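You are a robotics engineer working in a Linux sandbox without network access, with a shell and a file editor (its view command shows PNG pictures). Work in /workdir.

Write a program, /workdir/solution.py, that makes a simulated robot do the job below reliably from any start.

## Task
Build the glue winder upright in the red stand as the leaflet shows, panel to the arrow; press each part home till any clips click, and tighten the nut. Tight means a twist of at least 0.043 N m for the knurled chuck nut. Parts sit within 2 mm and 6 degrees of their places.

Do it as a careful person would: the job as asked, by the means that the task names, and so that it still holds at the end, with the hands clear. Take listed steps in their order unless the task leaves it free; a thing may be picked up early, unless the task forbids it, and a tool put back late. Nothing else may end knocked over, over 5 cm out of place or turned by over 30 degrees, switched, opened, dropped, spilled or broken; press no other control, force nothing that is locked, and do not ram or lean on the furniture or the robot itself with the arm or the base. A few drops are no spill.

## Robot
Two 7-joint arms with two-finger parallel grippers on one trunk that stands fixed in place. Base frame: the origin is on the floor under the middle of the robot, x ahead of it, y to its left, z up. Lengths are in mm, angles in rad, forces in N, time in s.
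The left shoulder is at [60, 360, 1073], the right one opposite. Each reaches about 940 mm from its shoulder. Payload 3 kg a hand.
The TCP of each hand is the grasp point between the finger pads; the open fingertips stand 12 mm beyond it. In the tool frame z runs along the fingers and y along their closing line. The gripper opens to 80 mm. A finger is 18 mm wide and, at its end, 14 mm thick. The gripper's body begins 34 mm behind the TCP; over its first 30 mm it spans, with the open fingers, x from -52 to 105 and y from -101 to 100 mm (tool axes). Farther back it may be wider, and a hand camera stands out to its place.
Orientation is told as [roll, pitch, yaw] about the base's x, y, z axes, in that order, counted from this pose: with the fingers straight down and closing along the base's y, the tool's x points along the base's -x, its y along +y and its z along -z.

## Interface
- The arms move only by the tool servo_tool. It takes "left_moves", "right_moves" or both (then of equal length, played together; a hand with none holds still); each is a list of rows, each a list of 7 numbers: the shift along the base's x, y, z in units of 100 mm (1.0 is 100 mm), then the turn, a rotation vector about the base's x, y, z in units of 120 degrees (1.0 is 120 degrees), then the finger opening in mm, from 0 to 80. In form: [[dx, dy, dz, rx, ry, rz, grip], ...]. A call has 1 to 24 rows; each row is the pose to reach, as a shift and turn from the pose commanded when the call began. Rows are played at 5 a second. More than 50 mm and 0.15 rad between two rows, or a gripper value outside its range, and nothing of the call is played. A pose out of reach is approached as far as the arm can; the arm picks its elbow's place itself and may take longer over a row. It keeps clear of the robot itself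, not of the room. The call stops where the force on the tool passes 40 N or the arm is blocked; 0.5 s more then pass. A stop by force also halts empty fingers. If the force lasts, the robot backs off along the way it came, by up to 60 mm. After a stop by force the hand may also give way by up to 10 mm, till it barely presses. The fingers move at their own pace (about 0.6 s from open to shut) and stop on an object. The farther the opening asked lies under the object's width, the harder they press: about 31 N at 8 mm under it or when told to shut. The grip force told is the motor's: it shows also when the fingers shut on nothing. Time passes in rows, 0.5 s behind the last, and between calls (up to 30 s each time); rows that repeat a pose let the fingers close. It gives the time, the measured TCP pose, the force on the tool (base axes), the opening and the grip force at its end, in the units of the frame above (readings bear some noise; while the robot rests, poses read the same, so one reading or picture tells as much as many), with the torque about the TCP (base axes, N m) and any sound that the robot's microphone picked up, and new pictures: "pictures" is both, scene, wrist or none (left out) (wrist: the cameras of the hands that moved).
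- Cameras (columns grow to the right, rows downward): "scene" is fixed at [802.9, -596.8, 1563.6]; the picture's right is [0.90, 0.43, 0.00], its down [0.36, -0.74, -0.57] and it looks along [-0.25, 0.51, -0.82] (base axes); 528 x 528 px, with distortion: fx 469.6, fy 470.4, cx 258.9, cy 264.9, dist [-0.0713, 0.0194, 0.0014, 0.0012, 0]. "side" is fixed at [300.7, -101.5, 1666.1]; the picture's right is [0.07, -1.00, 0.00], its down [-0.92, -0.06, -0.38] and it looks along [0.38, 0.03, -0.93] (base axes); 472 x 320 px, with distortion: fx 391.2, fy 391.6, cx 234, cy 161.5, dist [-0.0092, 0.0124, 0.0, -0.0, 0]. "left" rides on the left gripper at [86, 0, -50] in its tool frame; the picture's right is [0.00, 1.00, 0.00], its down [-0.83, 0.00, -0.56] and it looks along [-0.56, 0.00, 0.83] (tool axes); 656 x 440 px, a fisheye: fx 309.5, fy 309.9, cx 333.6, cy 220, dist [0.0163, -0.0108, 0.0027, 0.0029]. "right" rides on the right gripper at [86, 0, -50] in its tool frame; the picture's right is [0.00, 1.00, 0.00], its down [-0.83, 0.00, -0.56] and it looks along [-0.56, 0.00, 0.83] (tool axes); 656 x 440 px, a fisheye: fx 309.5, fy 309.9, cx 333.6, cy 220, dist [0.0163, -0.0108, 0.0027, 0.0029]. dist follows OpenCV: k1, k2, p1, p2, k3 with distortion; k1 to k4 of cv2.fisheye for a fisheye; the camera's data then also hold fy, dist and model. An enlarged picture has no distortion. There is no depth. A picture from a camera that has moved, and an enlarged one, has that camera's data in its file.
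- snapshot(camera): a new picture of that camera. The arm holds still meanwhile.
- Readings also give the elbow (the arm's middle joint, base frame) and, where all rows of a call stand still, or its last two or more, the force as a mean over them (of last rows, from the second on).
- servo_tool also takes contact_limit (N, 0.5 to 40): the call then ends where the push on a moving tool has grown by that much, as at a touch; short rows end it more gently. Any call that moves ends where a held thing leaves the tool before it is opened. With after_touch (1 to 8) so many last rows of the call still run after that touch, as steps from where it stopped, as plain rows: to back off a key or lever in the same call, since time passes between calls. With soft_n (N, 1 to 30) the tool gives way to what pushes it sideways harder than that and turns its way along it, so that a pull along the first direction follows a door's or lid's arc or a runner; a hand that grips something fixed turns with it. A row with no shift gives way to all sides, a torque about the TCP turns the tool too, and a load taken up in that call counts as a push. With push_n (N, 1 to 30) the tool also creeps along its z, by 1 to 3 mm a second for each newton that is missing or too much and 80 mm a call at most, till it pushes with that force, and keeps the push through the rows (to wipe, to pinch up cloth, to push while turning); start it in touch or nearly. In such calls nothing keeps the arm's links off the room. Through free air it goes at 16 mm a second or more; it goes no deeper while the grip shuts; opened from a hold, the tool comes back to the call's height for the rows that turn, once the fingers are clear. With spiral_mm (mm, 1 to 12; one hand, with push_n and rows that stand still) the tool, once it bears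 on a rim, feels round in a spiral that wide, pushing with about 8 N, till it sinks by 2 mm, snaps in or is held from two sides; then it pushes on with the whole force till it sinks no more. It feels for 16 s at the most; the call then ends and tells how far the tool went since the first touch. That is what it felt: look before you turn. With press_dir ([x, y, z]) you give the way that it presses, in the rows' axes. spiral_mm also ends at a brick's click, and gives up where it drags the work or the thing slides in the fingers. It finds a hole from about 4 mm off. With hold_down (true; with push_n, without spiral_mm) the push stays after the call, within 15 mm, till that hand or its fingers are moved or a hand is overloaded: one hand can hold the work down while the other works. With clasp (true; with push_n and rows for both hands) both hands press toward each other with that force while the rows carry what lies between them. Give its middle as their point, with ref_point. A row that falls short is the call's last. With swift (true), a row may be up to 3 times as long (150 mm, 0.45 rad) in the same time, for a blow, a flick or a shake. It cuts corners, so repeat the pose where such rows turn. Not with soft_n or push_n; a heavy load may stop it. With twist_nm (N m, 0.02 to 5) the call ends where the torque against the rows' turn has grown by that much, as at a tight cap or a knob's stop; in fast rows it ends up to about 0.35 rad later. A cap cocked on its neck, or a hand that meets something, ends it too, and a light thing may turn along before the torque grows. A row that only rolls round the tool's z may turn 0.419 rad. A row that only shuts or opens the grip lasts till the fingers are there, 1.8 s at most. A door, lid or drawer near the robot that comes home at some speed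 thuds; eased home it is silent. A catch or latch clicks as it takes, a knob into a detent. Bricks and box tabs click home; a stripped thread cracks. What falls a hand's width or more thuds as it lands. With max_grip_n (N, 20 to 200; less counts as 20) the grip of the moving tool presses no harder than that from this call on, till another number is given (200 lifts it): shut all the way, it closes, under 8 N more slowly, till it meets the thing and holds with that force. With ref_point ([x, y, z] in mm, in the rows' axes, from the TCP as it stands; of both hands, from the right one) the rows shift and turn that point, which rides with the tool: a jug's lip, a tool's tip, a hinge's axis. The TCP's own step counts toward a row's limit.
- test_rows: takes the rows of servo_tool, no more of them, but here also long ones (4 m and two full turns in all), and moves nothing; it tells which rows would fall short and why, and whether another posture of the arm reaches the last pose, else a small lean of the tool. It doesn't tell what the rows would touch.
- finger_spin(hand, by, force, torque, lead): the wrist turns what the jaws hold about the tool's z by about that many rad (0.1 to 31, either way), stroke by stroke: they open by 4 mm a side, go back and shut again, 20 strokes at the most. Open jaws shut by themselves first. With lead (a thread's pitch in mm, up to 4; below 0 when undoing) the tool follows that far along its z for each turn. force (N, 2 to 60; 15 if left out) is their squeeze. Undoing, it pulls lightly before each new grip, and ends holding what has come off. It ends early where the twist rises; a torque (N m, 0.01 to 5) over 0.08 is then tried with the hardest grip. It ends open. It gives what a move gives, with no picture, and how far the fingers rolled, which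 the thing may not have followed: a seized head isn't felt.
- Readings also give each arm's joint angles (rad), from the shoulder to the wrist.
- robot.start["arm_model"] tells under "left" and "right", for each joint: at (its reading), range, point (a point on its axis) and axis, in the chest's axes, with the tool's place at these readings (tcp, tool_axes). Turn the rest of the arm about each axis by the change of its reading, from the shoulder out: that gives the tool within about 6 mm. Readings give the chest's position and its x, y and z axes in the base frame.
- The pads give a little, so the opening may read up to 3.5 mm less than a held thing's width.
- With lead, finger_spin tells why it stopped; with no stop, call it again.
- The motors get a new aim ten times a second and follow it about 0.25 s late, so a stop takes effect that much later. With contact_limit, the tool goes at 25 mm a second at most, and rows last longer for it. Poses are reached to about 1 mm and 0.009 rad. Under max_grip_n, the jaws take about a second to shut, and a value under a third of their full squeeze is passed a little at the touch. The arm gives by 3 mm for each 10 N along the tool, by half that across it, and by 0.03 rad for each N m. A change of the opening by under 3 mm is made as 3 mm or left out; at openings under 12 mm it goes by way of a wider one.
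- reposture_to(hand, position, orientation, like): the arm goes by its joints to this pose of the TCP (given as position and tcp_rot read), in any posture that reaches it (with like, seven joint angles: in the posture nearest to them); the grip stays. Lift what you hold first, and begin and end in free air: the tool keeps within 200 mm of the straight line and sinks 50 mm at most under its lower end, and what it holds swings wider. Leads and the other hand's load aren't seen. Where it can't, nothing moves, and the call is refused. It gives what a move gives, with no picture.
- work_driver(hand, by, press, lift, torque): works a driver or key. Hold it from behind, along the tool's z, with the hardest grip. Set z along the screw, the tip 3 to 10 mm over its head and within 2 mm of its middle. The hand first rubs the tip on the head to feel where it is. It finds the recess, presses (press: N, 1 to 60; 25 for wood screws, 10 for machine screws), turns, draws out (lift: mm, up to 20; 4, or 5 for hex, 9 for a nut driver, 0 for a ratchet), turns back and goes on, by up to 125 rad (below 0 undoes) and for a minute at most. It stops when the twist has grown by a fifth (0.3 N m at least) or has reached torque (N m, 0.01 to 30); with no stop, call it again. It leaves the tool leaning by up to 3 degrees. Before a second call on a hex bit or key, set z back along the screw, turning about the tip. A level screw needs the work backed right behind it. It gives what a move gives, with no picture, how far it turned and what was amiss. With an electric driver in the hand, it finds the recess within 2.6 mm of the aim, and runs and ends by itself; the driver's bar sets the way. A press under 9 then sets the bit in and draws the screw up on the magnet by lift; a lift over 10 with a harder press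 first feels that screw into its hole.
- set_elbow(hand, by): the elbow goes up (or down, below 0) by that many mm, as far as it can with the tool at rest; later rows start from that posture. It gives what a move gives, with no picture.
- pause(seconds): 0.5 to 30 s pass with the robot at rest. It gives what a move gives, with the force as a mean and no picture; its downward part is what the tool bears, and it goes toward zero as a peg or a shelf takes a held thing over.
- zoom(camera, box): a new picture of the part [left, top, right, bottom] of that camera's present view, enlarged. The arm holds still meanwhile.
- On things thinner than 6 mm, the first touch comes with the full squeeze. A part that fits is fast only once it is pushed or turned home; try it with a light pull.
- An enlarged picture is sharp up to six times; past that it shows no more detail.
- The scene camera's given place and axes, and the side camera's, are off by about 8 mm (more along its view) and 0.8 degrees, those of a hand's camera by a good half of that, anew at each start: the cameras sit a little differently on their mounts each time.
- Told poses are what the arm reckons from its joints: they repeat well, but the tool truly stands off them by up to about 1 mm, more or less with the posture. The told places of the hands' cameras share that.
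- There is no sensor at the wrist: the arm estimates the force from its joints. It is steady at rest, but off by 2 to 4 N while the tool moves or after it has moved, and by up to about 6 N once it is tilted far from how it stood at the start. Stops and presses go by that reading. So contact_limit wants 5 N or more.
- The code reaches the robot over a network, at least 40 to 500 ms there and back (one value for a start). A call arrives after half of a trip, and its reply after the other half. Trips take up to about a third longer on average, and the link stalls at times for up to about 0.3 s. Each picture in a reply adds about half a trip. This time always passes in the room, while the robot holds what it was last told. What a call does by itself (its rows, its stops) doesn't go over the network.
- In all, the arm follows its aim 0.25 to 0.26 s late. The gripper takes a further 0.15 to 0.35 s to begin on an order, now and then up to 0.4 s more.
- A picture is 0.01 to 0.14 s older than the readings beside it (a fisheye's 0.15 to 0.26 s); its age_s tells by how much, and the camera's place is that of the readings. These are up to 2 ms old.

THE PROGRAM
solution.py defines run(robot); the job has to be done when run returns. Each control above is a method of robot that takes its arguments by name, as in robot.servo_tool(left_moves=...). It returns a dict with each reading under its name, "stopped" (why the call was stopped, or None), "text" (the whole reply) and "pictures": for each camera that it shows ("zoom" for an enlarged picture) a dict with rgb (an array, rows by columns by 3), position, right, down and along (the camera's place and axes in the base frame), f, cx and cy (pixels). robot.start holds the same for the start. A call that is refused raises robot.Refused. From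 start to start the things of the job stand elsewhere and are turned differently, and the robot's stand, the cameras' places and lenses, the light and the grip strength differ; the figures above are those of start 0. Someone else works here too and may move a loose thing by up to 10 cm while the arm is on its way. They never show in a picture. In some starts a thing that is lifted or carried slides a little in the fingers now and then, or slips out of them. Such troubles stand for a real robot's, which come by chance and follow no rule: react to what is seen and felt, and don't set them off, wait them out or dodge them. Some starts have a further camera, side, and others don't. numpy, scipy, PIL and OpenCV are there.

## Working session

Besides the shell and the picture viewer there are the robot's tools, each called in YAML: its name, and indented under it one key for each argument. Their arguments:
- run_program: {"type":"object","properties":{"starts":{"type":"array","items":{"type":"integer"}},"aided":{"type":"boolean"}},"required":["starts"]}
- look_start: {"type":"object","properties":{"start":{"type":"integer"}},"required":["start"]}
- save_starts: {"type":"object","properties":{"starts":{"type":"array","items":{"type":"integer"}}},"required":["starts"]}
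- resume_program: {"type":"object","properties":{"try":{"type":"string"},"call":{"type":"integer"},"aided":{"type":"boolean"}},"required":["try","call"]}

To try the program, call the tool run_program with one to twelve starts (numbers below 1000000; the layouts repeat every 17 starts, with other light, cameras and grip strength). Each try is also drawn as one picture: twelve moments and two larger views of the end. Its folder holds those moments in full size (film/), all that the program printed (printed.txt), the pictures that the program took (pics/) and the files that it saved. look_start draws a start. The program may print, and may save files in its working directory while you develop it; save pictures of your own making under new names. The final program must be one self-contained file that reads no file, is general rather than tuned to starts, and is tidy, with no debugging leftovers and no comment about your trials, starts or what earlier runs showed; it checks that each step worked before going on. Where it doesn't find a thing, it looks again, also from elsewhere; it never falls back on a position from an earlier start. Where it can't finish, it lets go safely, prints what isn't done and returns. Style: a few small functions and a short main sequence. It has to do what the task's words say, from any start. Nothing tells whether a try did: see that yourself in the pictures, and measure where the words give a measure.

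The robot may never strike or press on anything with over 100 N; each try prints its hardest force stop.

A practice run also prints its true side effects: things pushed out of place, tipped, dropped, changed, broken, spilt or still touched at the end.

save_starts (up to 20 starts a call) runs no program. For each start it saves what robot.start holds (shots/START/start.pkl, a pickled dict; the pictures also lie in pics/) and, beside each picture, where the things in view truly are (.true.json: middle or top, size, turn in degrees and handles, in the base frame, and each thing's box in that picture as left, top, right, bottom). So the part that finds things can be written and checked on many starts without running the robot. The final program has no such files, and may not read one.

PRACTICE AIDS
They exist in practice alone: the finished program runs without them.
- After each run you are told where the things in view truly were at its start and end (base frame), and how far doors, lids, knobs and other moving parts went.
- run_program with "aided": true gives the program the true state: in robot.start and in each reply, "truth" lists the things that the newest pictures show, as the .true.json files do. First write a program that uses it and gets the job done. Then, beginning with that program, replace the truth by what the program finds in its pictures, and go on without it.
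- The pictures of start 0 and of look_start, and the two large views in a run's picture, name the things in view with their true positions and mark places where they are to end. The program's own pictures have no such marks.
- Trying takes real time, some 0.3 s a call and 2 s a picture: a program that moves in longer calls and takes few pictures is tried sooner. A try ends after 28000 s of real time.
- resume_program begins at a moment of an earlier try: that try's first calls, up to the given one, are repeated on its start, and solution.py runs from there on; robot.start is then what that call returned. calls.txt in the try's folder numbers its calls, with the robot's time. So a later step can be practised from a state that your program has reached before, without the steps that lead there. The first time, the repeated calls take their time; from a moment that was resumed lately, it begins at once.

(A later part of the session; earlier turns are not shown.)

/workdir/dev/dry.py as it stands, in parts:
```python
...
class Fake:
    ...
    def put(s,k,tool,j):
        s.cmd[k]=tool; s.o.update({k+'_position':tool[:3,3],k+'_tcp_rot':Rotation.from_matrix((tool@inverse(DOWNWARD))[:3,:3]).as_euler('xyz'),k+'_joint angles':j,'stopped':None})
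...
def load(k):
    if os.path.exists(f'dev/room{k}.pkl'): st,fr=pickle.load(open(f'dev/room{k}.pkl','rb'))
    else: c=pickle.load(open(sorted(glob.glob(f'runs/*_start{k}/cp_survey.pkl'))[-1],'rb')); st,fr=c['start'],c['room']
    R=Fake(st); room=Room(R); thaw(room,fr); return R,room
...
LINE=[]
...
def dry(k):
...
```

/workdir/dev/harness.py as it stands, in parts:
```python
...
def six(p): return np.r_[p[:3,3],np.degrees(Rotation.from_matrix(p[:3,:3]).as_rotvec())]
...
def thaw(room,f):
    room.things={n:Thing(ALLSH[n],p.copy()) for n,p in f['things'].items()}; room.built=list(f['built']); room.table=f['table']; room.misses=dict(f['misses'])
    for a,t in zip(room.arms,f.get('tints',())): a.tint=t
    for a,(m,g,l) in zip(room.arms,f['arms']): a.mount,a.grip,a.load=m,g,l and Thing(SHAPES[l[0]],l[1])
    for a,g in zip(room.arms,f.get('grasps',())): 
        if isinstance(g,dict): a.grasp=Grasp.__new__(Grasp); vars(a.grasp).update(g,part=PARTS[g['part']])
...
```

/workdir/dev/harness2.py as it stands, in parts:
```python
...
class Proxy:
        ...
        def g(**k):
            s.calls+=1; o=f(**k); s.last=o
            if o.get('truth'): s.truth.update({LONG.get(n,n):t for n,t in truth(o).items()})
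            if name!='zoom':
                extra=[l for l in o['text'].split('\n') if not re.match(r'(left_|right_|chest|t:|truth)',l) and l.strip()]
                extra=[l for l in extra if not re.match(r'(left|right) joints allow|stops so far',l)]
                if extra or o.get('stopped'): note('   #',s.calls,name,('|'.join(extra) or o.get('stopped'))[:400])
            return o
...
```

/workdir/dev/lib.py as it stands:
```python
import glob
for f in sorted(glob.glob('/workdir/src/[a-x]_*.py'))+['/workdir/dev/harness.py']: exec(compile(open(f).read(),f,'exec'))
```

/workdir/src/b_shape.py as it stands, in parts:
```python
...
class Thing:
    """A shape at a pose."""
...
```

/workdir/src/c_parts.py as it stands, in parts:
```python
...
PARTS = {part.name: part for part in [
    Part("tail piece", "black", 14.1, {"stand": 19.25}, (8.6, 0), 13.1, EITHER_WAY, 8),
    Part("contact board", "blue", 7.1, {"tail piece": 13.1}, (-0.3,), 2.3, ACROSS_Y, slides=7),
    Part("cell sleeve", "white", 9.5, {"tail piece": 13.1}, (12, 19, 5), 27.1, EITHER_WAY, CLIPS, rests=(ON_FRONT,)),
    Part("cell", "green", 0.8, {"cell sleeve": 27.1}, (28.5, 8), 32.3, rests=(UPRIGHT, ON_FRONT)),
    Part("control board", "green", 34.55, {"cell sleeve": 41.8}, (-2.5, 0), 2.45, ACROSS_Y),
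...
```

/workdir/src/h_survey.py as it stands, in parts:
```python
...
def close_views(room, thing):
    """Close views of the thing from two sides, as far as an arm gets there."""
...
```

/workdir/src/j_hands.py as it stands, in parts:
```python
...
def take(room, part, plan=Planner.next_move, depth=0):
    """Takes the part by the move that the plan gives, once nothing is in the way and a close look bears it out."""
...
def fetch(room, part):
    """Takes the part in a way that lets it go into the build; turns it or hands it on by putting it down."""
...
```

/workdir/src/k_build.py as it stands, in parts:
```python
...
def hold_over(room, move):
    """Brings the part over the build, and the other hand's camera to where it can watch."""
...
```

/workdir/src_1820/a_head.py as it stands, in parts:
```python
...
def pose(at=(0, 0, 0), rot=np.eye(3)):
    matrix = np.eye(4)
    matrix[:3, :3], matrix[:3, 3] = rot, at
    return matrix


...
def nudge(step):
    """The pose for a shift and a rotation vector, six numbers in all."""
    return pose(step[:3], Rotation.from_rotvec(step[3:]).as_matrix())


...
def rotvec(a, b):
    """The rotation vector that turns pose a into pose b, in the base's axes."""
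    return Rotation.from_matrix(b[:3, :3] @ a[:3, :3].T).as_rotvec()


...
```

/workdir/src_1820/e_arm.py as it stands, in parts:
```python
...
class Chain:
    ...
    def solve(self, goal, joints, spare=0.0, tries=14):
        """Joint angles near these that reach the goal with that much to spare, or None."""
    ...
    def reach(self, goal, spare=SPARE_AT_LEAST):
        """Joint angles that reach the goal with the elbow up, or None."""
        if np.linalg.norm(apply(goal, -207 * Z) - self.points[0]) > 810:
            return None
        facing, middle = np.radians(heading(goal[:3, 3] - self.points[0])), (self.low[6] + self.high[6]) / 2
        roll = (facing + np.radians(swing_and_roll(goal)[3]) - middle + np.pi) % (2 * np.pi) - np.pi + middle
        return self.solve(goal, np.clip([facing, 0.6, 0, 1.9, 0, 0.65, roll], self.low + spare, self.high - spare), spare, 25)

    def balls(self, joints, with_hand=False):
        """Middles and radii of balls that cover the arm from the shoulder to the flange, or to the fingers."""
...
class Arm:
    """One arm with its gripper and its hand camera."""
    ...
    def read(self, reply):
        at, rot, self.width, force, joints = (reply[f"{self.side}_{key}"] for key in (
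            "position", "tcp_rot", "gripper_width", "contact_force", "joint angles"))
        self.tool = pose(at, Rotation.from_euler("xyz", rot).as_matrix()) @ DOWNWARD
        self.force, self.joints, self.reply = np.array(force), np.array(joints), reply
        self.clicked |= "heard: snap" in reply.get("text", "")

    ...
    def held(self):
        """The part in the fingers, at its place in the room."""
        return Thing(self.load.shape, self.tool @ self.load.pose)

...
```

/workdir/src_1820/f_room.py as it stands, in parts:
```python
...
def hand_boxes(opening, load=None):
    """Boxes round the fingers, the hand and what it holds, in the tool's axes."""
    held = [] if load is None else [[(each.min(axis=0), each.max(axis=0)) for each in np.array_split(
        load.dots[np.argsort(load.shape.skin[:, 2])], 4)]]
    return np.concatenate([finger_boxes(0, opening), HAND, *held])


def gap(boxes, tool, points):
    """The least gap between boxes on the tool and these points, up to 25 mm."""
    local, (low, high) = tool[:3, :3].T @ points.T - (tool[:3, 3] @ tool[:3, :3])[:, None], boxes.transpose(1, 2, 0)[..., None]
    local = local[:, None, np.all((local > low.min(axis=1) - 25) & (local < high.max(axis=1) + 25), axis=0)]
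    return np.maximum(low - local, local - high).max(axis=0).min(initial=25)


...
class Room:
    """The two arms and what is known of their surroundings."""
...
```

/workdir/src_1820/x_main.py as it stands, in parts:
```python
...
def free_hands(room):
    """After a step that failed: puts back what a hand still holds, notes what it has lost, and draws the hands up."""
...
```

```bash
cd /workdir; g() { sed -n "$2,$3p" runs/040_start$1/log.txt | grep -v "^  File\|^    [a-z~^(_]\|^     *[~^]" | cut -c1-215; echo ------; }; g 58 140 300
```

```text
  width 11.0 of 12.1 40.8
 sight 268 moved [-0.39  0.03 -0.5   0.23  0.04 -0.92] build [-0.02 -0.06  0.59] in stand [  0.62   0.06  82.47   0.29   0.54 178.87] last [-0.11  0.08 61.52  0.16  0.29 -0.47] 0.68
 sight 271 moved [-0.03 -0.03 -0.   -0.11 -0.04  0.3 ] build [ 0.22 -0.16 -0.38] in stand [ -0.4   -0.01  78.75   0.63  -0.44 179.68] last [-0.13  0.06 61.54  0.35  0.23 -0.44] 0.67
  peck motor mount [  -0.1    -0.06   10.81   -0.27   -0.12 -179.89] h -3.09 [-0.9  0.8  1.9]
   press from 4.01
   press gone [-0.2  0.  -2. ] lag [ 0.37 -0.25  0.41] [0.5 0.  0. ] 11.0 0.3
   press gone [-0.1 -0.2 -4.1] lag [ 0.33 -0.45  0.71] [1.7 0.4 2.2] 11.0 0.3
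   press gone [ 0.  -0.2 -4.1] lag [ 0.36 -0.59  2.23] [1.5 0.3 3.7] 11.0 0.3
   press gone [ 0.3  0.  -4.2] lag [ 0.65 -0.47  3.33] [ 0.9 -0.1  5.7] 11.0 0.3
   press gone [ 0.1  0.2 -4.2] lag [ 0.73 -0.14  4.53] [ 1.3 -0.9  7.2] 11.0 0.3
 sight 283 moved [ 0.07  0.    0.05  0.27 -0.18  0.35] build [ 0.39 -0.15  0.11] in stand [  0.21   0.31  66.69   0.1   -0.19 179.57] last [-0.1   0.11 61.58  0.39  0.29 -0.43] 0.58
SEATED motor [   0.28    0.24    0.      0.36   -0.43 -179.99] 0.58 
TRUTH cont [ 0.1 -0.3 59.1]/0 moto [-0.6 -1.  68.1]/0 moto [ 0.1 -0.3 78.1]/0
checkpoint motor call 283 t None cpu 84 MB 497
gearbox right 0/0 last []
 measure gearbox True moved [0.47 0.58 0.52] 0.4 [485.83  -5.1  744.86   0.    -0.    29.26] low -1.26 vs truth [0.83 0.9  0.56] yaw 29.0 tilt 0.0
gearbox right 0/0 last []
  width 14.9 of 14.9 41.0
 sight 296 moved [ 0.43  0.05 -0.28  0.22 -0.    0.24] build [-0.08 -0.13 -0.2 ] in stand [ 0.95  0.3  97.84  0.1   0.11 -0.15] last [ 0.29  0.41 66.77  0.09  0.08 -0.47] 0.50
 sight 299 moved [-0.18  0.02  0.05  0.03  0.13  0.17] build [-0.5   0.11  0.04] in stand [ 0.35  0.04 92.54  0.13  0.24 -0.5 ] last [ 0.32  0.46 66.8   0.1   0.08 -0.49] 0.53
  peck motor [ 0.    0.34 19.95  0.03  0.16  0.11] h -2.90 [-0.3  0.9 -0.6]
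   press from 4.45
   press gone [ 0.2  0.3 -2.3] lag [ 0.04 -0.07  0.2 ] [-0.2 -0.9  1.2] 14.9 0.2
   press gone [-0.2  0.1 -4.7] lag [-0.22 -0.06 -0.28] [ 0.2 -1.1  1.1] 14.9 0.1
   press gone [ 0.1  0.3 -4.9] lag [-0.06  0.21  1.48] [ 0.  -1.1  3.9] 14.9 0.2
   press gone [ 0.3 -0.1 -4.9] lag [0.42 0.3  2.68] [ 0.  -0.3  5.4] 14.9 0.1
   press gone [-0.1 -0.1 -5. ] lag [0.45 0.38 3.78] [ 0.  -0.4  6.9] 14.9 0.2
 sight 310 moved [-0.04 -0.4   0.19 -0.22 -0.14  0.11] build [ 0.19 -0.25 -0.1 ] in stand [ 0.29  0.59 82.24  0.03  0.09 -0.38] last [ 0.33  0.48 66.8   0.1   0.08 -0.49] 0.61
SEATED gearbox [-0.07  0.13 -0.06 -0.07  0.01  0.11] 0.61 
TRUTH moto [-0.5 -0.5 68.3]/0 moto [ 0.2  0.2 78.3]/0 gear [  0.2   0.1 104.3]/0
checkpoint gearbox call 310 t None cpu 88 MB 497
bearing right 330/0 last []
 measure bearing True moved [-0.32 -0.11  1.2 ] 1.4 [ 677.51 -256.92  752.95   -0.     -0.      1.65] low 6.83 vs truth [0.51 0.08 0.55] yaw -42.0 tilt 0.0
bearing right 330/15 last []
  width 11.2 of 12.7 41.5
 sight 325 moved [-0.66  0.38 -0.6   0.81  0.72 -0.15] build [-0.45  0.16  0.54] in stand [  0.46  -0.23 134.44  -0.12   1.24  89.22] last [ 0.23  0.51 82.24 -0.13  0.2  -0.59] 0.20
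 sight 327 moved [ 0.21 -0.1  -0.25  0.16 -0.43 -0.09] build [ 0.08  0.03 -0.13] in stand [  0.52  -0.1  134.32   0.33   1.02  89.13] last [ 0.21  0.46 82.27 -0.21  0.3  -0.78] 0.21
 sight 330 moved [ 0.14 -0.13 -0.21 -0.59  0.23  0.25] build [ 0.29 -0.16  0.08] in stand [  0.09   1.07 128.72  -0.49   0.24  89.34] last [ 0.19  0.41 82.31 -0.26  0.37 -0.97] 0.19
 sight 332 moved [-0.04  0.01  0.05 -0.03  0.05  0.31] build [-0.05 -0.02 -0.09] in stand [  0.11   1.08 128.86  -0.56   0.26  89.65] last [ 0.18  0.38 82.35 -0.28  0.41 -1.13] 0.19
  peck gearbox [ 0.33 -0.23 40.82  0.04 -0.1  90.83] h -2.58 [-0.7  0.5  1.7]
   press from 4.22
   press gone [ 0.3  0.2 -1.3] lag [ 0.45 -0.46  0.52] [0. 0. 0.] 11.2 0.3
   press gone [ 0.2  0.1 -3.7] lag [ 0.56 -0.42 -0.28] [ 0.2 -0.2 -0.4] 11.2 0.3
   press gone [ 0.2  0.3 -4.6] lag [ 0.7  -0.15  0.58] [ 0.5 -0.5  0.3] 11.0 0.3
   press gone [-0.2  0.1 -5. ] lag [ 0.44 -0.14  1.66] [ 0.4 -0.1  3.9] 11.2 0.3
   press gone [ 0.3  0.2 -5.2] lag [0.96 0.15 2.66] [ 0.1 -0.4  5.8] 11.2 0.3
 sight 344 moved [-0.26  0.16 -0.05  0.1  -0.04  0.09] build [-0.04  0.08 -0.24] in stand [  0.94   0.58 100.25   0.27   0.49  89.79] last [ 0.4   0.31 82.35 -0.33  0.32 -1.16] 0.54
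SEATED bearing [ 0.43  0.18 -0.5   0.27 -0.02 90.95] 0.54 
TRUTH moto [ 0.3  0.2 78.2]/0 gear [  0.3   0.2 104.2]/0 bear [  0.3   0.2 103.2]/0
checkpoint bearing call 344 t None cpu 97 MB 497
housing right 90/105 stopover [ 705.23 -139.73  754.47   80.93  -46.72  -46.72] []
 measure housing True moved [ 1.27 -0.01  0.5 ] 0.9 [770.04   8.98 753.64  52.98  90.1   90.1 ] low -0.83 vs truth [0.36 0.85 0.46] yaw 118.0 tilt 90.0
housing right 90/105 stopover [ 705.23 -139.73  754.47   80.93  -46.72  -46.72] []
  width 31.7 of 32.0 40.9
   # 354 servo_tool stopped in row 5 (right hand): the held thing left the tool; the commanded pose is now the measured one
TROUBLE Traceback (most recent call last):
<run_path>.Trouble: the right arm was stopped in row 5 (right hand): the held thing left the tool; the commanded pose is now the measured one

housing left 90/105 stopover [ 625.87 -185.25  754.47   52.38   90.73   90.73] []
 measure housing True moved [0.18 0.21 0.14] 0.4 [766.66   8.66 752.69  52.43  90.68  90.68] low -1.78 vs truth [ 0.65  1.11 -0.49] yaw 120.0 tilt 90.0
housing left 90/105 stopover [ 625.87 -185.25  754.47   52.38   90.73   90.73] []
  width 31.7 of 32.0 40.7
housing right 90/60 stopover [439.21  35.49 741.12   0.     0.   -30.  ] []
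 measure housing True moved [-1.06  0.12 -1.62] 0.3 [ 624.58 -185.23  752.83   52.54   90.56   90.56] low -1.64 vs truth [-0.35  0.11 -0.34] yaw 120.0 tilt 90.0
housing right 90/60L0S15 stopover [439.21  35.49 741.12   0.     0.   -30.  ] []
  refold right [-2.    0.6   2.49  2.35 -0.29  1.83 -2.98] [ 0.22 -0.47  0.15  2.37 -0.15  1.71 -3.57]
   # 405 servo_tool stopped in row 3 (right hand): the force on the tool changed by as much as was asked; the commanded pose now lies on the row's line, as far along as the tool got
  width 31.7 of 32.0 41.0
housing left 0/0 last []
 measure housing True moved [ 1.17  2.01 -1.56] 1.0 [440.55  37.61 739.4   -0.     0.   -30.81] low -1.72 vs truth [ 0.46  0.46 -0.6 ] yaw -31.0 tilt 0.0
housing left 0/0 last []
  width 25.4 of 26.0 41.5
 sight 430 moved [ 0.66 -0.65 -0.35 -0.44  0.51 -0.36] build [-0.82  0.42  0.14] in stand [  2.61   0.11 134.38  -0.55   0.34  -1.55] last [  0.81   0.65 100.24  -0.15   0.47  -0.  ] 0.63
  panel [-0.86  1.07  0.8  -0.21  0.23  1.19]
 sight 434 moved [-0.32  0.07  0.41  0.05  0.15  0.15] build [ 0.64 -0.14 -0.83] in stand [ -0.86   0.27 105.02  -0.44   0.43  -0.77] last [  0.81   0.65 100.24  -0.15   0.47  -0.  ] 0.65
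  peck gearbox [ 0.8   0.1  15.19 -0.02  0.08 -0.26] h -3.16 [ 0.2 -0.4  1.4]
 sight 438 moved [-0.13  0.03  0.14  0.01  0.02  0.14] build [-0.19  0.13 -0.07] in stand [-0.27 -0.25 78.83 -0.49  0.51 -0.23] last [  0.81   0.65 100.24  -0.15   0.47  -0.  ] 0.63
  peck motor mount [ 0.22  0.81 10.82  0.45 -0.01  0.11] h -3.08 [-0.5  0.  -2.7]
 sight 442 moved [ 0.51 -0.03  0.14 -0.1  -0.09  0.06] build [0.46 0.01 0.63] in stand [ 0.11  0.   29.74 -0.37  0.02  0.28] last [  0.81   0.65 100.24  -0.15   0.47  -0.  ] 0.46
  peck tail piece [-0.06 -0.21  9.67  0.19  0.09 -0.32] h -3.43 [-2.2  0.7  0.4]
   press from 2.57
   press gone [ 0.1 -0.1 -1.6] lag [-0.04  0.03  0.47] [ 0.8 -1.7  0.9] 25.4 0.4
   press gone [ 0.6 -0.3 -1.9] lag [ 0.53 -0.24  2.67] [-0.3 -0.6  4.2] 25.4 0.5
   press gone [-0.1  0.  -2.1] lag [ 0.73 -0.32  4.97] [ 1.1 -0.9  7.3] 25.4 0.7
   press gone [ 0.1 -0.3 -2.2] lag [ 1.12 -0.75  7.37] [ 0.2  0.3 10.4] 25.4 0.6
   press gone [ 0.  -0.1 -2.4] lag [ 1.49 -1.06  9.67] [ 0.9 -0.2 15.3] 25.4 0.9
   # 449 servo_tool heard: snap
   press gone [-0.1  0.1 -3.3] lag [ 1.68 -1.16 11.27] [ 0.9 -0.4 17.9] 25.4 0.8
 sight 454 moved [-0.83  0.   -0.35 -0.1   0.    0.12] build [-0.42  0.05 -0.81] in stand [-0.03  0.26 21.4   0.05  0.08 -0.17] last [  0.81   0.65 100.24  -0.15   0.47  -0.  ] 0.58
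SEATED housing [-0.4   0.04  0.18 -0.12 -0.05 -0.13] 0.58 CLICKED
TRUTH gear [  1.6   3.6 105.1]/10 bear [  1.6   3.6 104.1]/10 hous [ 0.2 -0.6 67.1]/0
checkpoint housing call 454 t None cpu 145 MB 497
nose piece right 270/0 last []
 measure nose piece True moved [-0.8   0.5   0.59] 0.5 [ 729.31 -303.12  750.11    0.      0.    138.22] low 3.99 vs truth [ 0.31  0.88 -0.44] yaw -42.0 tilt 0.0
nose piece right 270/0 last []
  width 30.7 of 32.0 41.2
 sight 468 moved [ 0.26 -0.34  0.69  0.29 -1.96 -0.01] build [-0.19  0.22  0.84] in stand [  0.95   1.22 133.77   3.7    0.96 179.05] last [-0.09  0.31 21.4   0.06  0.1  -0.24] 0.58
 sight 471 moved [ 0.03 -0.1  -0.07 -0.03 -0.04  0.06] build [ 0.31 -0.06  0.05] in stand [  0.     0.67 129.04   0.8    0.48 178.75] last [-0.11  0.28 21.32  0.06  0.06 -0.2 ] 0.58
  peck gearbox [  0.33  -0.15  39.73  -0.36  -0.32 179.9 ] h -3.67 [ 0.6 -1.   2.3]
 sight 475 moved [-0.07 -0.26 -0.18 -0.09  0.19 -0.15] build [-0.88 -0.77 -0.48] in stand [  0.54   2.64 118.95  -0.32  -0.46 179.63] last [-0.05  0.65 21.24  0.49 -0.05 -0.15] 0.53
  peck housing [  0.59   2.41  96.91  -0.61  -0.41 179.84] h 6.91 [ 1.7  2.  14.4]
  peck housing [  0.2    1.78  98.11  -0.42  -1.04 179.9 ] h 8.11 [-0.8  0.9 15.8]
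  peck housing [   0.01    0.87   98.11   -0.12    0.41 -179.64] h 8.11 [ 0.3  1.6 17.8]
 sight 486 moved [ 0.04  0.19  0.16 -0.1   0.05  0.02] build [0.1  0.37 0.25] in stand [  0.04  -0.41 119.66  -0.03  -1.34 179.83] last [-0.16  0.47 21.21  0.36 -0.01 -0.06] 0.55
  peck housing [  0.19   1.86  98.05  -0.2   -0.51 179.89] h 8.05 [-1.1  0.7 18.9]
  peck housing [ -0.27   1.04  98.05  -0.38  -0.96 179.88] h 8.05 [ 1.2  2.5 18.7]
  peck housing [  1.13   1.6   98.15   0.07  -0.6  179.89] h 8.15 [-1.9  0.4 17.1]
 sight 497 moved [-0.   -0.04  0.01 -0.12  0.01  0.03] build [ 0.21  0.24 -0.16] in stand [ -0.34  -0.37 119.73   0.22  -0.72 179.86] last [-0.1   0.37 21.2   0.33 -0.07  0.01] 0.58
  peck housing [  0.3    2.07  98.03  -0.31  -0.84 179.85] h 8.03 [-0.3  0.5 18.8]
  peck housing [  0.62   1.72  98.03  -0.49  -1.2  179.73] h 8.03 [ 1.3  0.3 18.1]
  peck housing [   0.54    1.69   98.13    0.12    0.39 -179.63] h 8.13 [ 0.   1.3 19.6]
 sight 508 moved [-0.01 -0.    0.03 -0.13  0.13 -0.  ] build [-0.16 -0.27  0.13] in stand [ -0.21  -0.51 119.72  -0.24  -0.83 179.86] last [-0.29  0.37 21.22  0.36  0.02 -0.02] 0.57
  peck housing [ -0.37   1.5   98.    -0.27  -0.53 179.88] h 8.00 [-0.1  0.8 17.6]
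------
```

```bash
cd /workdir; cat > dev/v.py <<'EOF'
import sys,cv2,numpy as np,glob
r=sys.argv[1]; ims=[cv2.imread(glob.glob(f'/workdir/runs/{r}/d{int(n):03d}_*.jpg')[0]) for n in sys.argv[2:]]
if len(ims)>2:
    if len(ims)%2: ims.append(0*ims[0])
    im=cv2.resize(np.vstack([np.hstack(ims[i:i+2]) for i in range(0,len(ims),2)]),None,fx=.72,fy=.72,interpolation=cv2.INTER_AREA)
else: im=np.vstack(ims)
cv2.imwrite('/tmp/a.jpg',im)
EOF
python3 dev/v.py 040_start58 430 434 438 442 454 468; grep -n "" runs/040_start58/calls.txt | sed -n 396,412p | cut -c1-200
```

```text
396:396 772.2 s zoom
397:397 780.2 s servo_tool
398:398 784.9 s reposture_to
399:399 788.0 s servo_tool
400:400 791.0 s servo_tool
401:401 792.5 s servo_tool
402:402 793.7 s servo_tool
403:403 795.0 s servo_tool
404:404 796.2 s servo_tool
405:405 798.0 s servo_tool
406:406 799.6 s servo_tool
407:407 801.5 s servo_tool
408:408 806.0 s servo_tool
409:409 808.4 s servo_tool
410:410 811.2 s servo_tool
411:411 812.7 s servo_tool
412:412 813.9 s servo_tool
```

View /tmp/a.jpg

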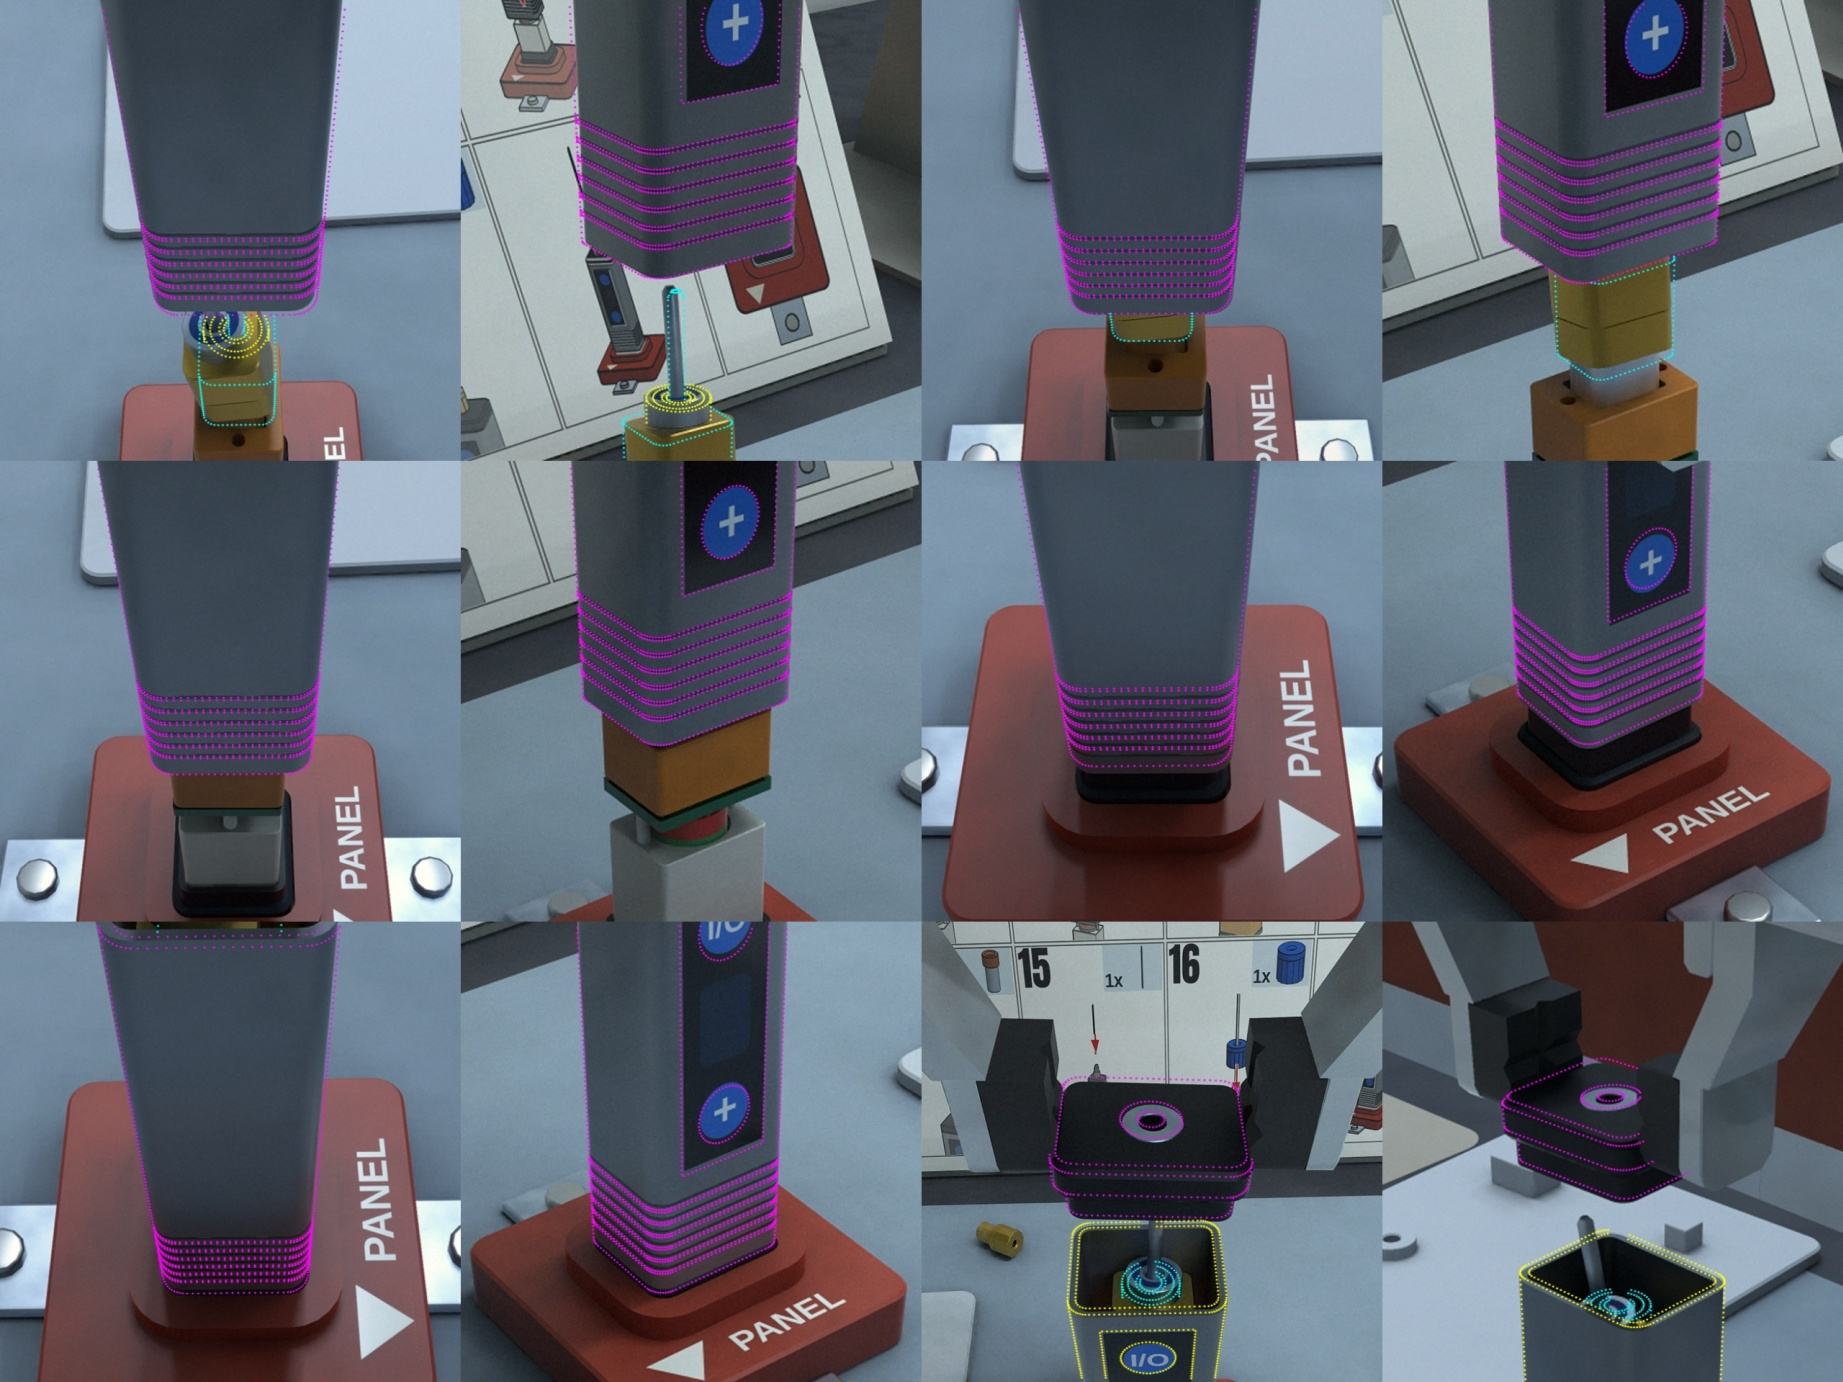

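```bash
cd /workdir; ls runs/040_start58/d3[4-9]*jpg runs/040_start58/d4[0-2]*jpg; ls runs/040_start58/pics | sed -n 1,400p | awk -F_ '$1>=344 && $1<=430' | grep png | tr '\n' ' '; ls runs/040_start58/film; sed -n 196,246p runs/040_start58/log.txt | cut -c1-170
```

```text
runs/040_start58/d344_s.jpg
runs/040_start58/d350_m.jpg
runs/040_start58/d374_m.jpg
runs/040_start58/d396_m.jpg
runs/040_start58/d421_m.jpg
350_zoom.png 351_zoom.png 354_zoom.png 356_zoom.png 366_zoom.png 367_zoom.png 368_zoom.png 369_zoom.png 371_zoom.png 372_zoom.png 373_zoom.png 374_zoom.png 385_zoom.png 386_zoom.png 391_zoom.png 393_zoom.png 407_zoom.png 409_zoom.png 411_zoom.png 413_zoom.png 417_zoom.png 419_zoom.png 00_0s.png
01_54s.png
02_96s.png
03_202s.png
04_282s.png
05_435s.png
06_602s.png
07_879s.png
08_1029s.png
09_1269s.png
10_1485s.png
11_1806s.png
TRUTH moto [ 0.3  0.2 78.2]/0 gear [  0.3   0.2 104.2]/0 bear [  0.3   0.2 103.2]/0
checkpoint bearing call 344 t None cpu 97 MB 497
housing right 90/105 stopover [ 705.23 -139.73  754.47   80.93  -46.72  -46.72] []
 measure housing True moved [ 1.27 -0.01  0.5 ] 0.9 [770.04   8.98 753.64  52.98  90.1   90.1 ] low -0.83 vs truth [0.36 0.85 0.46] yaw 118.0 tilt 90.0
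housing right 90/105 stopover [ 705.23 -139.73  754.47   80.93  -46.72  -46.72] []
    home_in [ 0.12 -0.21  2.02] [-1.6  0.1 -0.3] None
    home_in [ 0.12 -0.51 -0.28] [-0.8  0.5  0.4] None
  width 31.7 of 32.0 40.9
   # 354 servo_tool stopped in row 5 (right hand): the held thing left the tool; the commanded pose is now the measured one
TROUBLE Traceback (most recent call last):
  File "solution.py", line 1990, in persist
    return step(room, *arguments)
  File "solution.py", line 2016, in build_in
    move = fetch(room, part)
  File "solution.py", line 1598, in fetch
    move = take(room, part)
  File "solution.py", line 1565, in take
    rise(room, move.arm)
    ~~~~^^^^^^^^^^^^^^^^
  File "solution.py", line 1508, in rise
    arm.go(path(arm.aim, over(room, arm, arm.aim, arm.width, margin), speed=8))
    ~~~~~~^^^^^^^^^^^^^^^^^^^^^^^^^^^^^^^^^^^^^^^^^^^^^^^^^^^^^^^^^^^^^^^^^^^^^
  File "solution.py", line 844, in go
    raise Trouble(f"the {self.side} arm was {reason}")
<run_path>.Trouble: the right arm was stopped in row 5 (right hand): the held thing left the tool; the commanded pose is now the measured one

housing left 90/105 stopover [ 625.87 -185.25  754.47   52.38   90.73   90.73] []
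 measure housing True moved [0.18 0.21 0.14] 0.4 [766.66   8.66 752.69  52.43  90.68  90.68] low -1.78 vs truth [ 0.65  1.11 -0.49] yaw 120.0 tilt 90.0
housing left 90/105 stopover [ 625.87 -185.25  754.47   52.38   90.73   90.73] []
    home_in [ 0.54 -0.42  2.27] [-1.7 -0.4  0.2] None
    home_in [ 0.04  0.18 -0.53] [-0.8 -0.3 -1. ] None
    home_in [-0.16 -0.12  0.97] [-0.6  1.  -1.5] None
    home_in [-0.06  0.18 -0.93] [-1.   1.6 -0.7] None
    home_in [0.14 0.18 0.87] [-0.5  1.4  0.8] None
    home_in [-0.16 -0.22 -0.83] [-0.5  0.7 -0.2] None
  width 31.7 of 32.0 40.7
    home_in [-0.24 -0.14  2.28] [-0.2 -0.6 -1.3] None
    home_in [-0.14 -0.24 -0.02] [ 0.7  0.6 -1.9] None
housing right 90/60 stopover [439.21  35.49 741.12   0.     0.   -30.  ] []
 measure housing True moved [-1.06  0.12 -1.62] 0.3 [ 624.58 -185.23  752.83   52.54   90.56   90.56] low -1.64 vs truth [-0.35  0.11 -0.34] yaw 120.0 tilt 90.0
housing right 90/60L0S15 stopover [439.21  35.49 741.12   0.     0.   -30.  ] []
  refold right [-2.    0.6   2.49  2.35 -0.29  1.83 -2.98] [ 0.22 -0.47  0.15  2.37 -0.15  1.71 -3.57]
    home_in [ 0.14 -0.01  2.48] [0.3 2.1 1.9] None
    home_in [-0.06 -0.51  0.58] [-0.1  1.2  4.1] None
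    home_in [0.24 0.09 0.58] [ 0.1 -1.   6.1] None
    home_in [0.14 0.29 0.38] [ 1.5 -0.6  7. ] None
    home_in [-0.06  0.29  0.48] [2.  0.8 7.5] None
   # 405 servo_tool stopped in row 3 (right hand): the force on the tool changed by as much as was asked; the commanded pose now lies on the row's line, as far along as t
    home_in [0.14 0.59 0.38] [1.2 1.2 3.1] TOUCH
  width 31.7 of 32.0 41.0
    home_in [ 0.67 -0.63  2.04] [0.6 1.3 2.3] None
```

```bash
cd /workdir; python3 - <<'EOF'
import cv2,numpy as np,glob
fs=sorted(glob.glob('/workdir/runs/040_start58/pics/*_zoom.png'))
fs=[f for f in fs if 330<=int(f.split('/')[-1][:3].strip('_'))<=430 and len(f.split('/')[-1].split('_')[0])==3]
print([f[-12:-9] for f in fs])
ims=[cv2.resize(cv2.imread(f)[::-1,::-1],(330,330),interpolation=cv2.INTER_AREA) for f in fs][:24]
for i,f in zip(ims,fs): cv2.putText(i,f[-12:-9],(4,16),0,.6,(0,255,255),2)
while len(ims)%6: ims.append(0*ims[0])
cv2.imwrite('/tmp/a.jpg',np.vstack([np.hstack(ims[i:i+6]) for i in range(0,len(ims),6)]))
EOF
grep -n "" runs/040_start58/calls.txt | sed -n 344,360p | cut -c1-60 | tr '\n' ';'
```

```text
['335', '336', '338', '339', '350', '351', '354', '356', '366', '367', '368', '369', '371', '372', '373', '374', '385', '386', '391', '393', '407', '409', '411', '413', '417', '419']
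344:344 625.8 s zoom;345:345 632.4 s servo_tool;346:346 637.2 s servo_tool;347:347 641.9 s servo_tool;348:348 642.0 s zoom;349:349 645.3 s servo_tool;350:350 645.5 s zoom;351:351 652.1 s servo_tool;352:352 653.5 s servo_tool;353:353 655.2 s servo_tool;354:354 657.0 s servo_tool;355:355 658.0 s servo_tool;356:356 658.8 s servo_tool;357:357 660.1 s servo_tool;358:358 661.3 s servo_tool;359:359 662.2 s servo_tool;360:360 666.8 s servo_tool;
```

View /tmp/a.jpg

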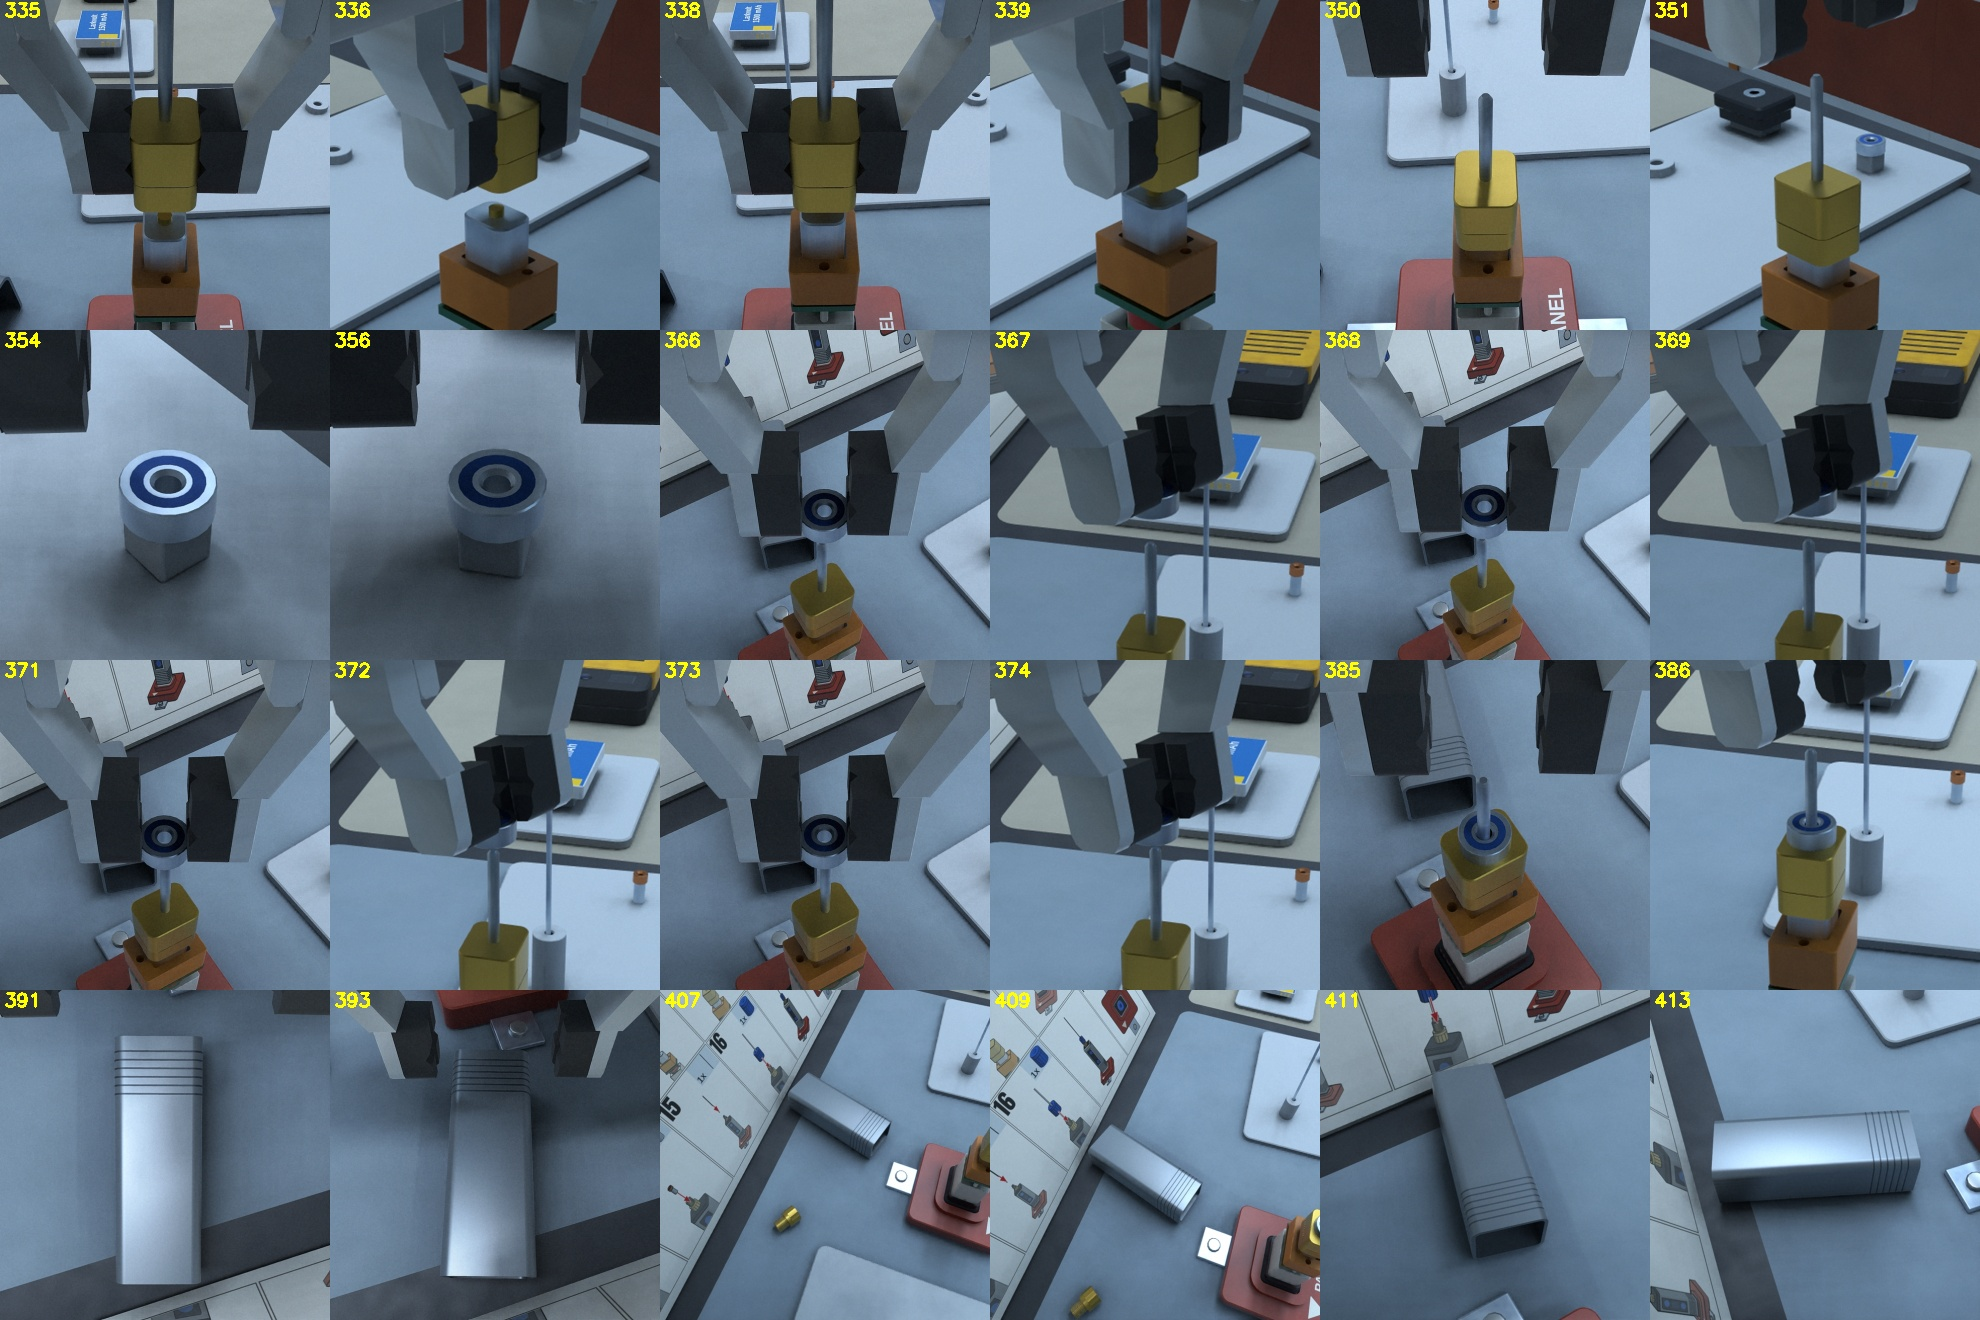

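```bash
cd /workdir; sed -n 1,31p dev/dry.py; cat > /tmp/t.py <<'EOF'
import sys; sys.argv=['x']; __name__='lib'
exec(open('/workdir/dev/dry.py').read())
c=pickle.load(open('runs/040_start58/cp_bearing.pkl','rb')); R=Fake(c['start']); room=Room(R); thaw(room,c['room'])
for a,aim in zip(room.arms,c['room']['aims']): R.put(a.side,aim,a.chain.reach(aim)); a.read(R.o); a.aim=aim
B=np.r_[room.things['gearbox'].dots,room.things['bearing'].dots]
_play=Arm.play
def play(s,poses,grip=None,rest=0,**k):
    ps=[s.aim,*poses]; j=s.joints; g=[];b=[]
    for p,q in zip(ps,ps[1:]):
        for u in (.25,.5,.75,1):
            t=pose(p[:3,3]*(1-u)+q[:3,3]*u,Rotation.from_rotvec(rotvec(p,q)*u).as_matrix()@p[:3,:3])
            g.append(gap(hand_boxes(s.width,s.load),t,B)); jj=s.chain.solve(t,j); j=j if jj is None else jj
            m,r=s.chain.balls(j); d=(np.linalg.norm(m[:,None]-B,axis=2).min(axis=1)-r); b.append((d.min(),d.argmin()))
    if g and (min(g)<24 or min(b)[0]<35): print(s.side,[f.name for f in traceback.extract_stack()[-5:-1]],len(poses),'gap %.1f at %d/%d'%(min(g),np.argmin(g)//4,len(poses)),'ball %.0f #%d'%min(b),six(ps[-1])[:3])
    return _play(s,poses,grip,rest,**k)
Arm.play=play
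part=PARTS['housing']; was=room.things['housing'].pose.copy()
m=take(room,part); print(LINE); m.arm.load=None; R.held.clear(); room.things['housing']=Thing(part.shape,nudge(np.r_[766.66,8.66,752.69,np.radians([52.43,90.68,90.68])])); free_hands(room)
list(close_views(room,room.things['housing']))
m=fetch(room,part); print(LINE); hold_over(room,m)
EOF
timeout 200 python3 /tmp/t.py
```

```text
import os; os.environ['OPENBLAS_NUM_THREADS']='1'
exec(open('/workdir/dev/lib.py').read()); cv2.setNumThreads(1)
import types, glob, collections, traceback
STEP=2.5; DEPTH=5
class Fake:
    class Refused(Exception): pass
    def __init__(s,start):
        s.start=start; s.o=dict(start); s.ch={k:Chain(start,k) for k in('left','right')}; s.calls=0; s.rows=0; s.short=0; s.held={}
        for c in s.ch.values(): c.low=c.low-0.02; c.high=c.high+0.02
        s.cmd={k:pose(start[k+'_position'],Rotation.from_euler('xyz',start[k+'_tcp_rot']).as_matrix())@DOWNWARD for k in s.ch}
    def put(s,k,tool,j):
        s.cmd[k]=tool; s.o.update({k+'_position':tool[:3,3],k+'_tcp_rot':Rotation.from_matrix((tool@inverse(DOWNWARD))[:3,:3]).as_euler('xyz'),k+'_joint angles':j,'stopped':None})
    def reposture_to(s,hand,position,orientation,like):
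        s.calls+=1; s.rows+=25; s.rep=getattr(s,'rep',0)+1
        s.put(hand,pose(position,Rotation.from_euler('xyz',orientation).as_matrix())@DOWNWARD,np.array(like)); return dict(s.o)
    def servo_tool(s,**kw):
        s.calls+=1
        for k in s.ch:
            rows=kw.get(k+'_moves')
            if not rows: continue
            assert len(rows)<=24
            s.rows+=len(rows)+2.5; c0=last=s.cmd[k]; j=np.array(s.o[k+'_joint angles'])
            for r in rows:
                t=pose(c0[:3,3]+100*np.array(r[:3]),Rotation.from_rotvec(np.radians(120)*np.array(r[3:6])).as_matrix()@c0[:3,:3])
                assert distance(t,last)<=50 and np.radians(angle(t,last))<=.15,('row',distance(t,last),angle(t,last))
                n=s.ch[k].solve(t,j,0,25)
                if n is None: s.short+=1; s.where=traceback.extract_stack()[-4].name
                else: j=n
                last=t
            s.put(k,last,j); s.o[k+'_gripper_width']=max(rows[-1][6],s.held.get(k,0))
        return dict(s.o)
right ['take', 'measure', '<genexpr>', 'try_move'] 31 gap 13.1 at 30/31 ball 65 #9 [772.09  11.33 872.96]
right ['take', 'measure', 'move', 'try_move'] 6 gap 16.4 at 0/6 ball 37 #9 [785.91  18.72 795.64]
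right ['take', 'grip', 'grip', 'home_in'] 10 gap 13.3 at 8/10 ball 13 #9 [785.84  18.69 763.71]
right ['take', 'grip', 'grip', 'home_in'] 3 gap 13.7 at 0/3 ball 12 #9 [785.84  18.69 761.71]
right ['grip', 'grip', 'set_grip', 'go'] 1 gap 13.9 at 0/1 ball 12 #9 [785.84  18.69 761.71]
right ['<module>', 'take', 'rise', 'go'] 5 gap 13.4 at 1/5 ball 12 #9 [785.84  18.69 791.71]
['houg:r90/105>lay']
right ['<module>', 'free_hands'] 1 gap 18.8 at 0/1 ball 32 #9 [785.84  18.69 791.71]
right ['<module>', 'free_hands', 'rise', 'go'] 2 gap 18.9 at 0/2 ball 32 #9 [785.84  18.69 797.71]
right ['take', 'measure', 'park', 'try_move'] 37 gap 21.8 at 0/37 ball 42 #9 [ 436.42 -495.5  1096.2 ]
left ['take', 'grip', 'grip', 'home_in'] 10 gap 25.0 at 0/10 ball 29 #7 [809.69  33.26 763.71]
left ['take', 'grip', 'grip', 'home_in'] 3 gap 25.0 at 0/3 ball 28 #7 [809.69  33.26 761.71]
left ['grip', 'grip', 'set_grip', 'go'] 1 gap 25.0 at 0/1 ball 28 #7 [809.69  33.26 761.71]
left ['fetch', 'take', 'rise', 'go'] 5 gap 25.0 at 0/5 ball 28 #7 [809.69  33.26 791.71]
left ['fetch', 'put_down', 'move', 'try_move'] 12 gap 16.4 at 4/12 ball 56 #9 [ 668.84 -160.44  786.71]
left ['take', 'measure', 'park', 'try_move'] 23 gap 16.1 at 2/23 ball 98 #9 [ 435.94  495.88 1096.2 ]
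right ['take', 'measure', '<genexpr>', 'try_move'] 16 gap 12.9 at 15/16 ball 98 #9 [ 666.18 -155.18  881.96]
right ['take', 'measure', 'move', 'try_move'] 47 gap 11.4 at 1/47 ball 58 #9 [ 671.5  -158.91  797.96]
right ['take', 'grip', 'grip', 'home_in'] 11 gap 8.8 at 9/11 ball 45 #9 [ 671.89 -158.62  763.75]
right ['take', 'grip', 'grip', 'home_in'] 3 gap 8.7 at 1/3 ball 44 #9 [ 671.89 -158.62  761.75]
right ['grip', 'grip', 'set_grip', 'go'] 1 gap 10.1 at 0/1 ball 44 #9 [ 671.89 -158.62  761.75]
right ['fetch', 'take', 'rise', 'go'] 12 gap 10.5 at 0/12 ball 44 #9 [ 671.89 -158.62  843.75]
right ['fetch', 'put_down', 'move', 'try_move'] 24 gap 23.3 at 8/24 ball 61 #9 [442.95  41.97 823.8 ]
['houg:r90/105>lay', 'houg:l90/105>lay', 'houg:r90/60>up', 'houg:l0/0']
left ['<module>', 'hold_over', 'move', 'try_move'] 9 gap 8.9 at 8/9 ball 178 #9 [701.96 -27.96 952.09]
```

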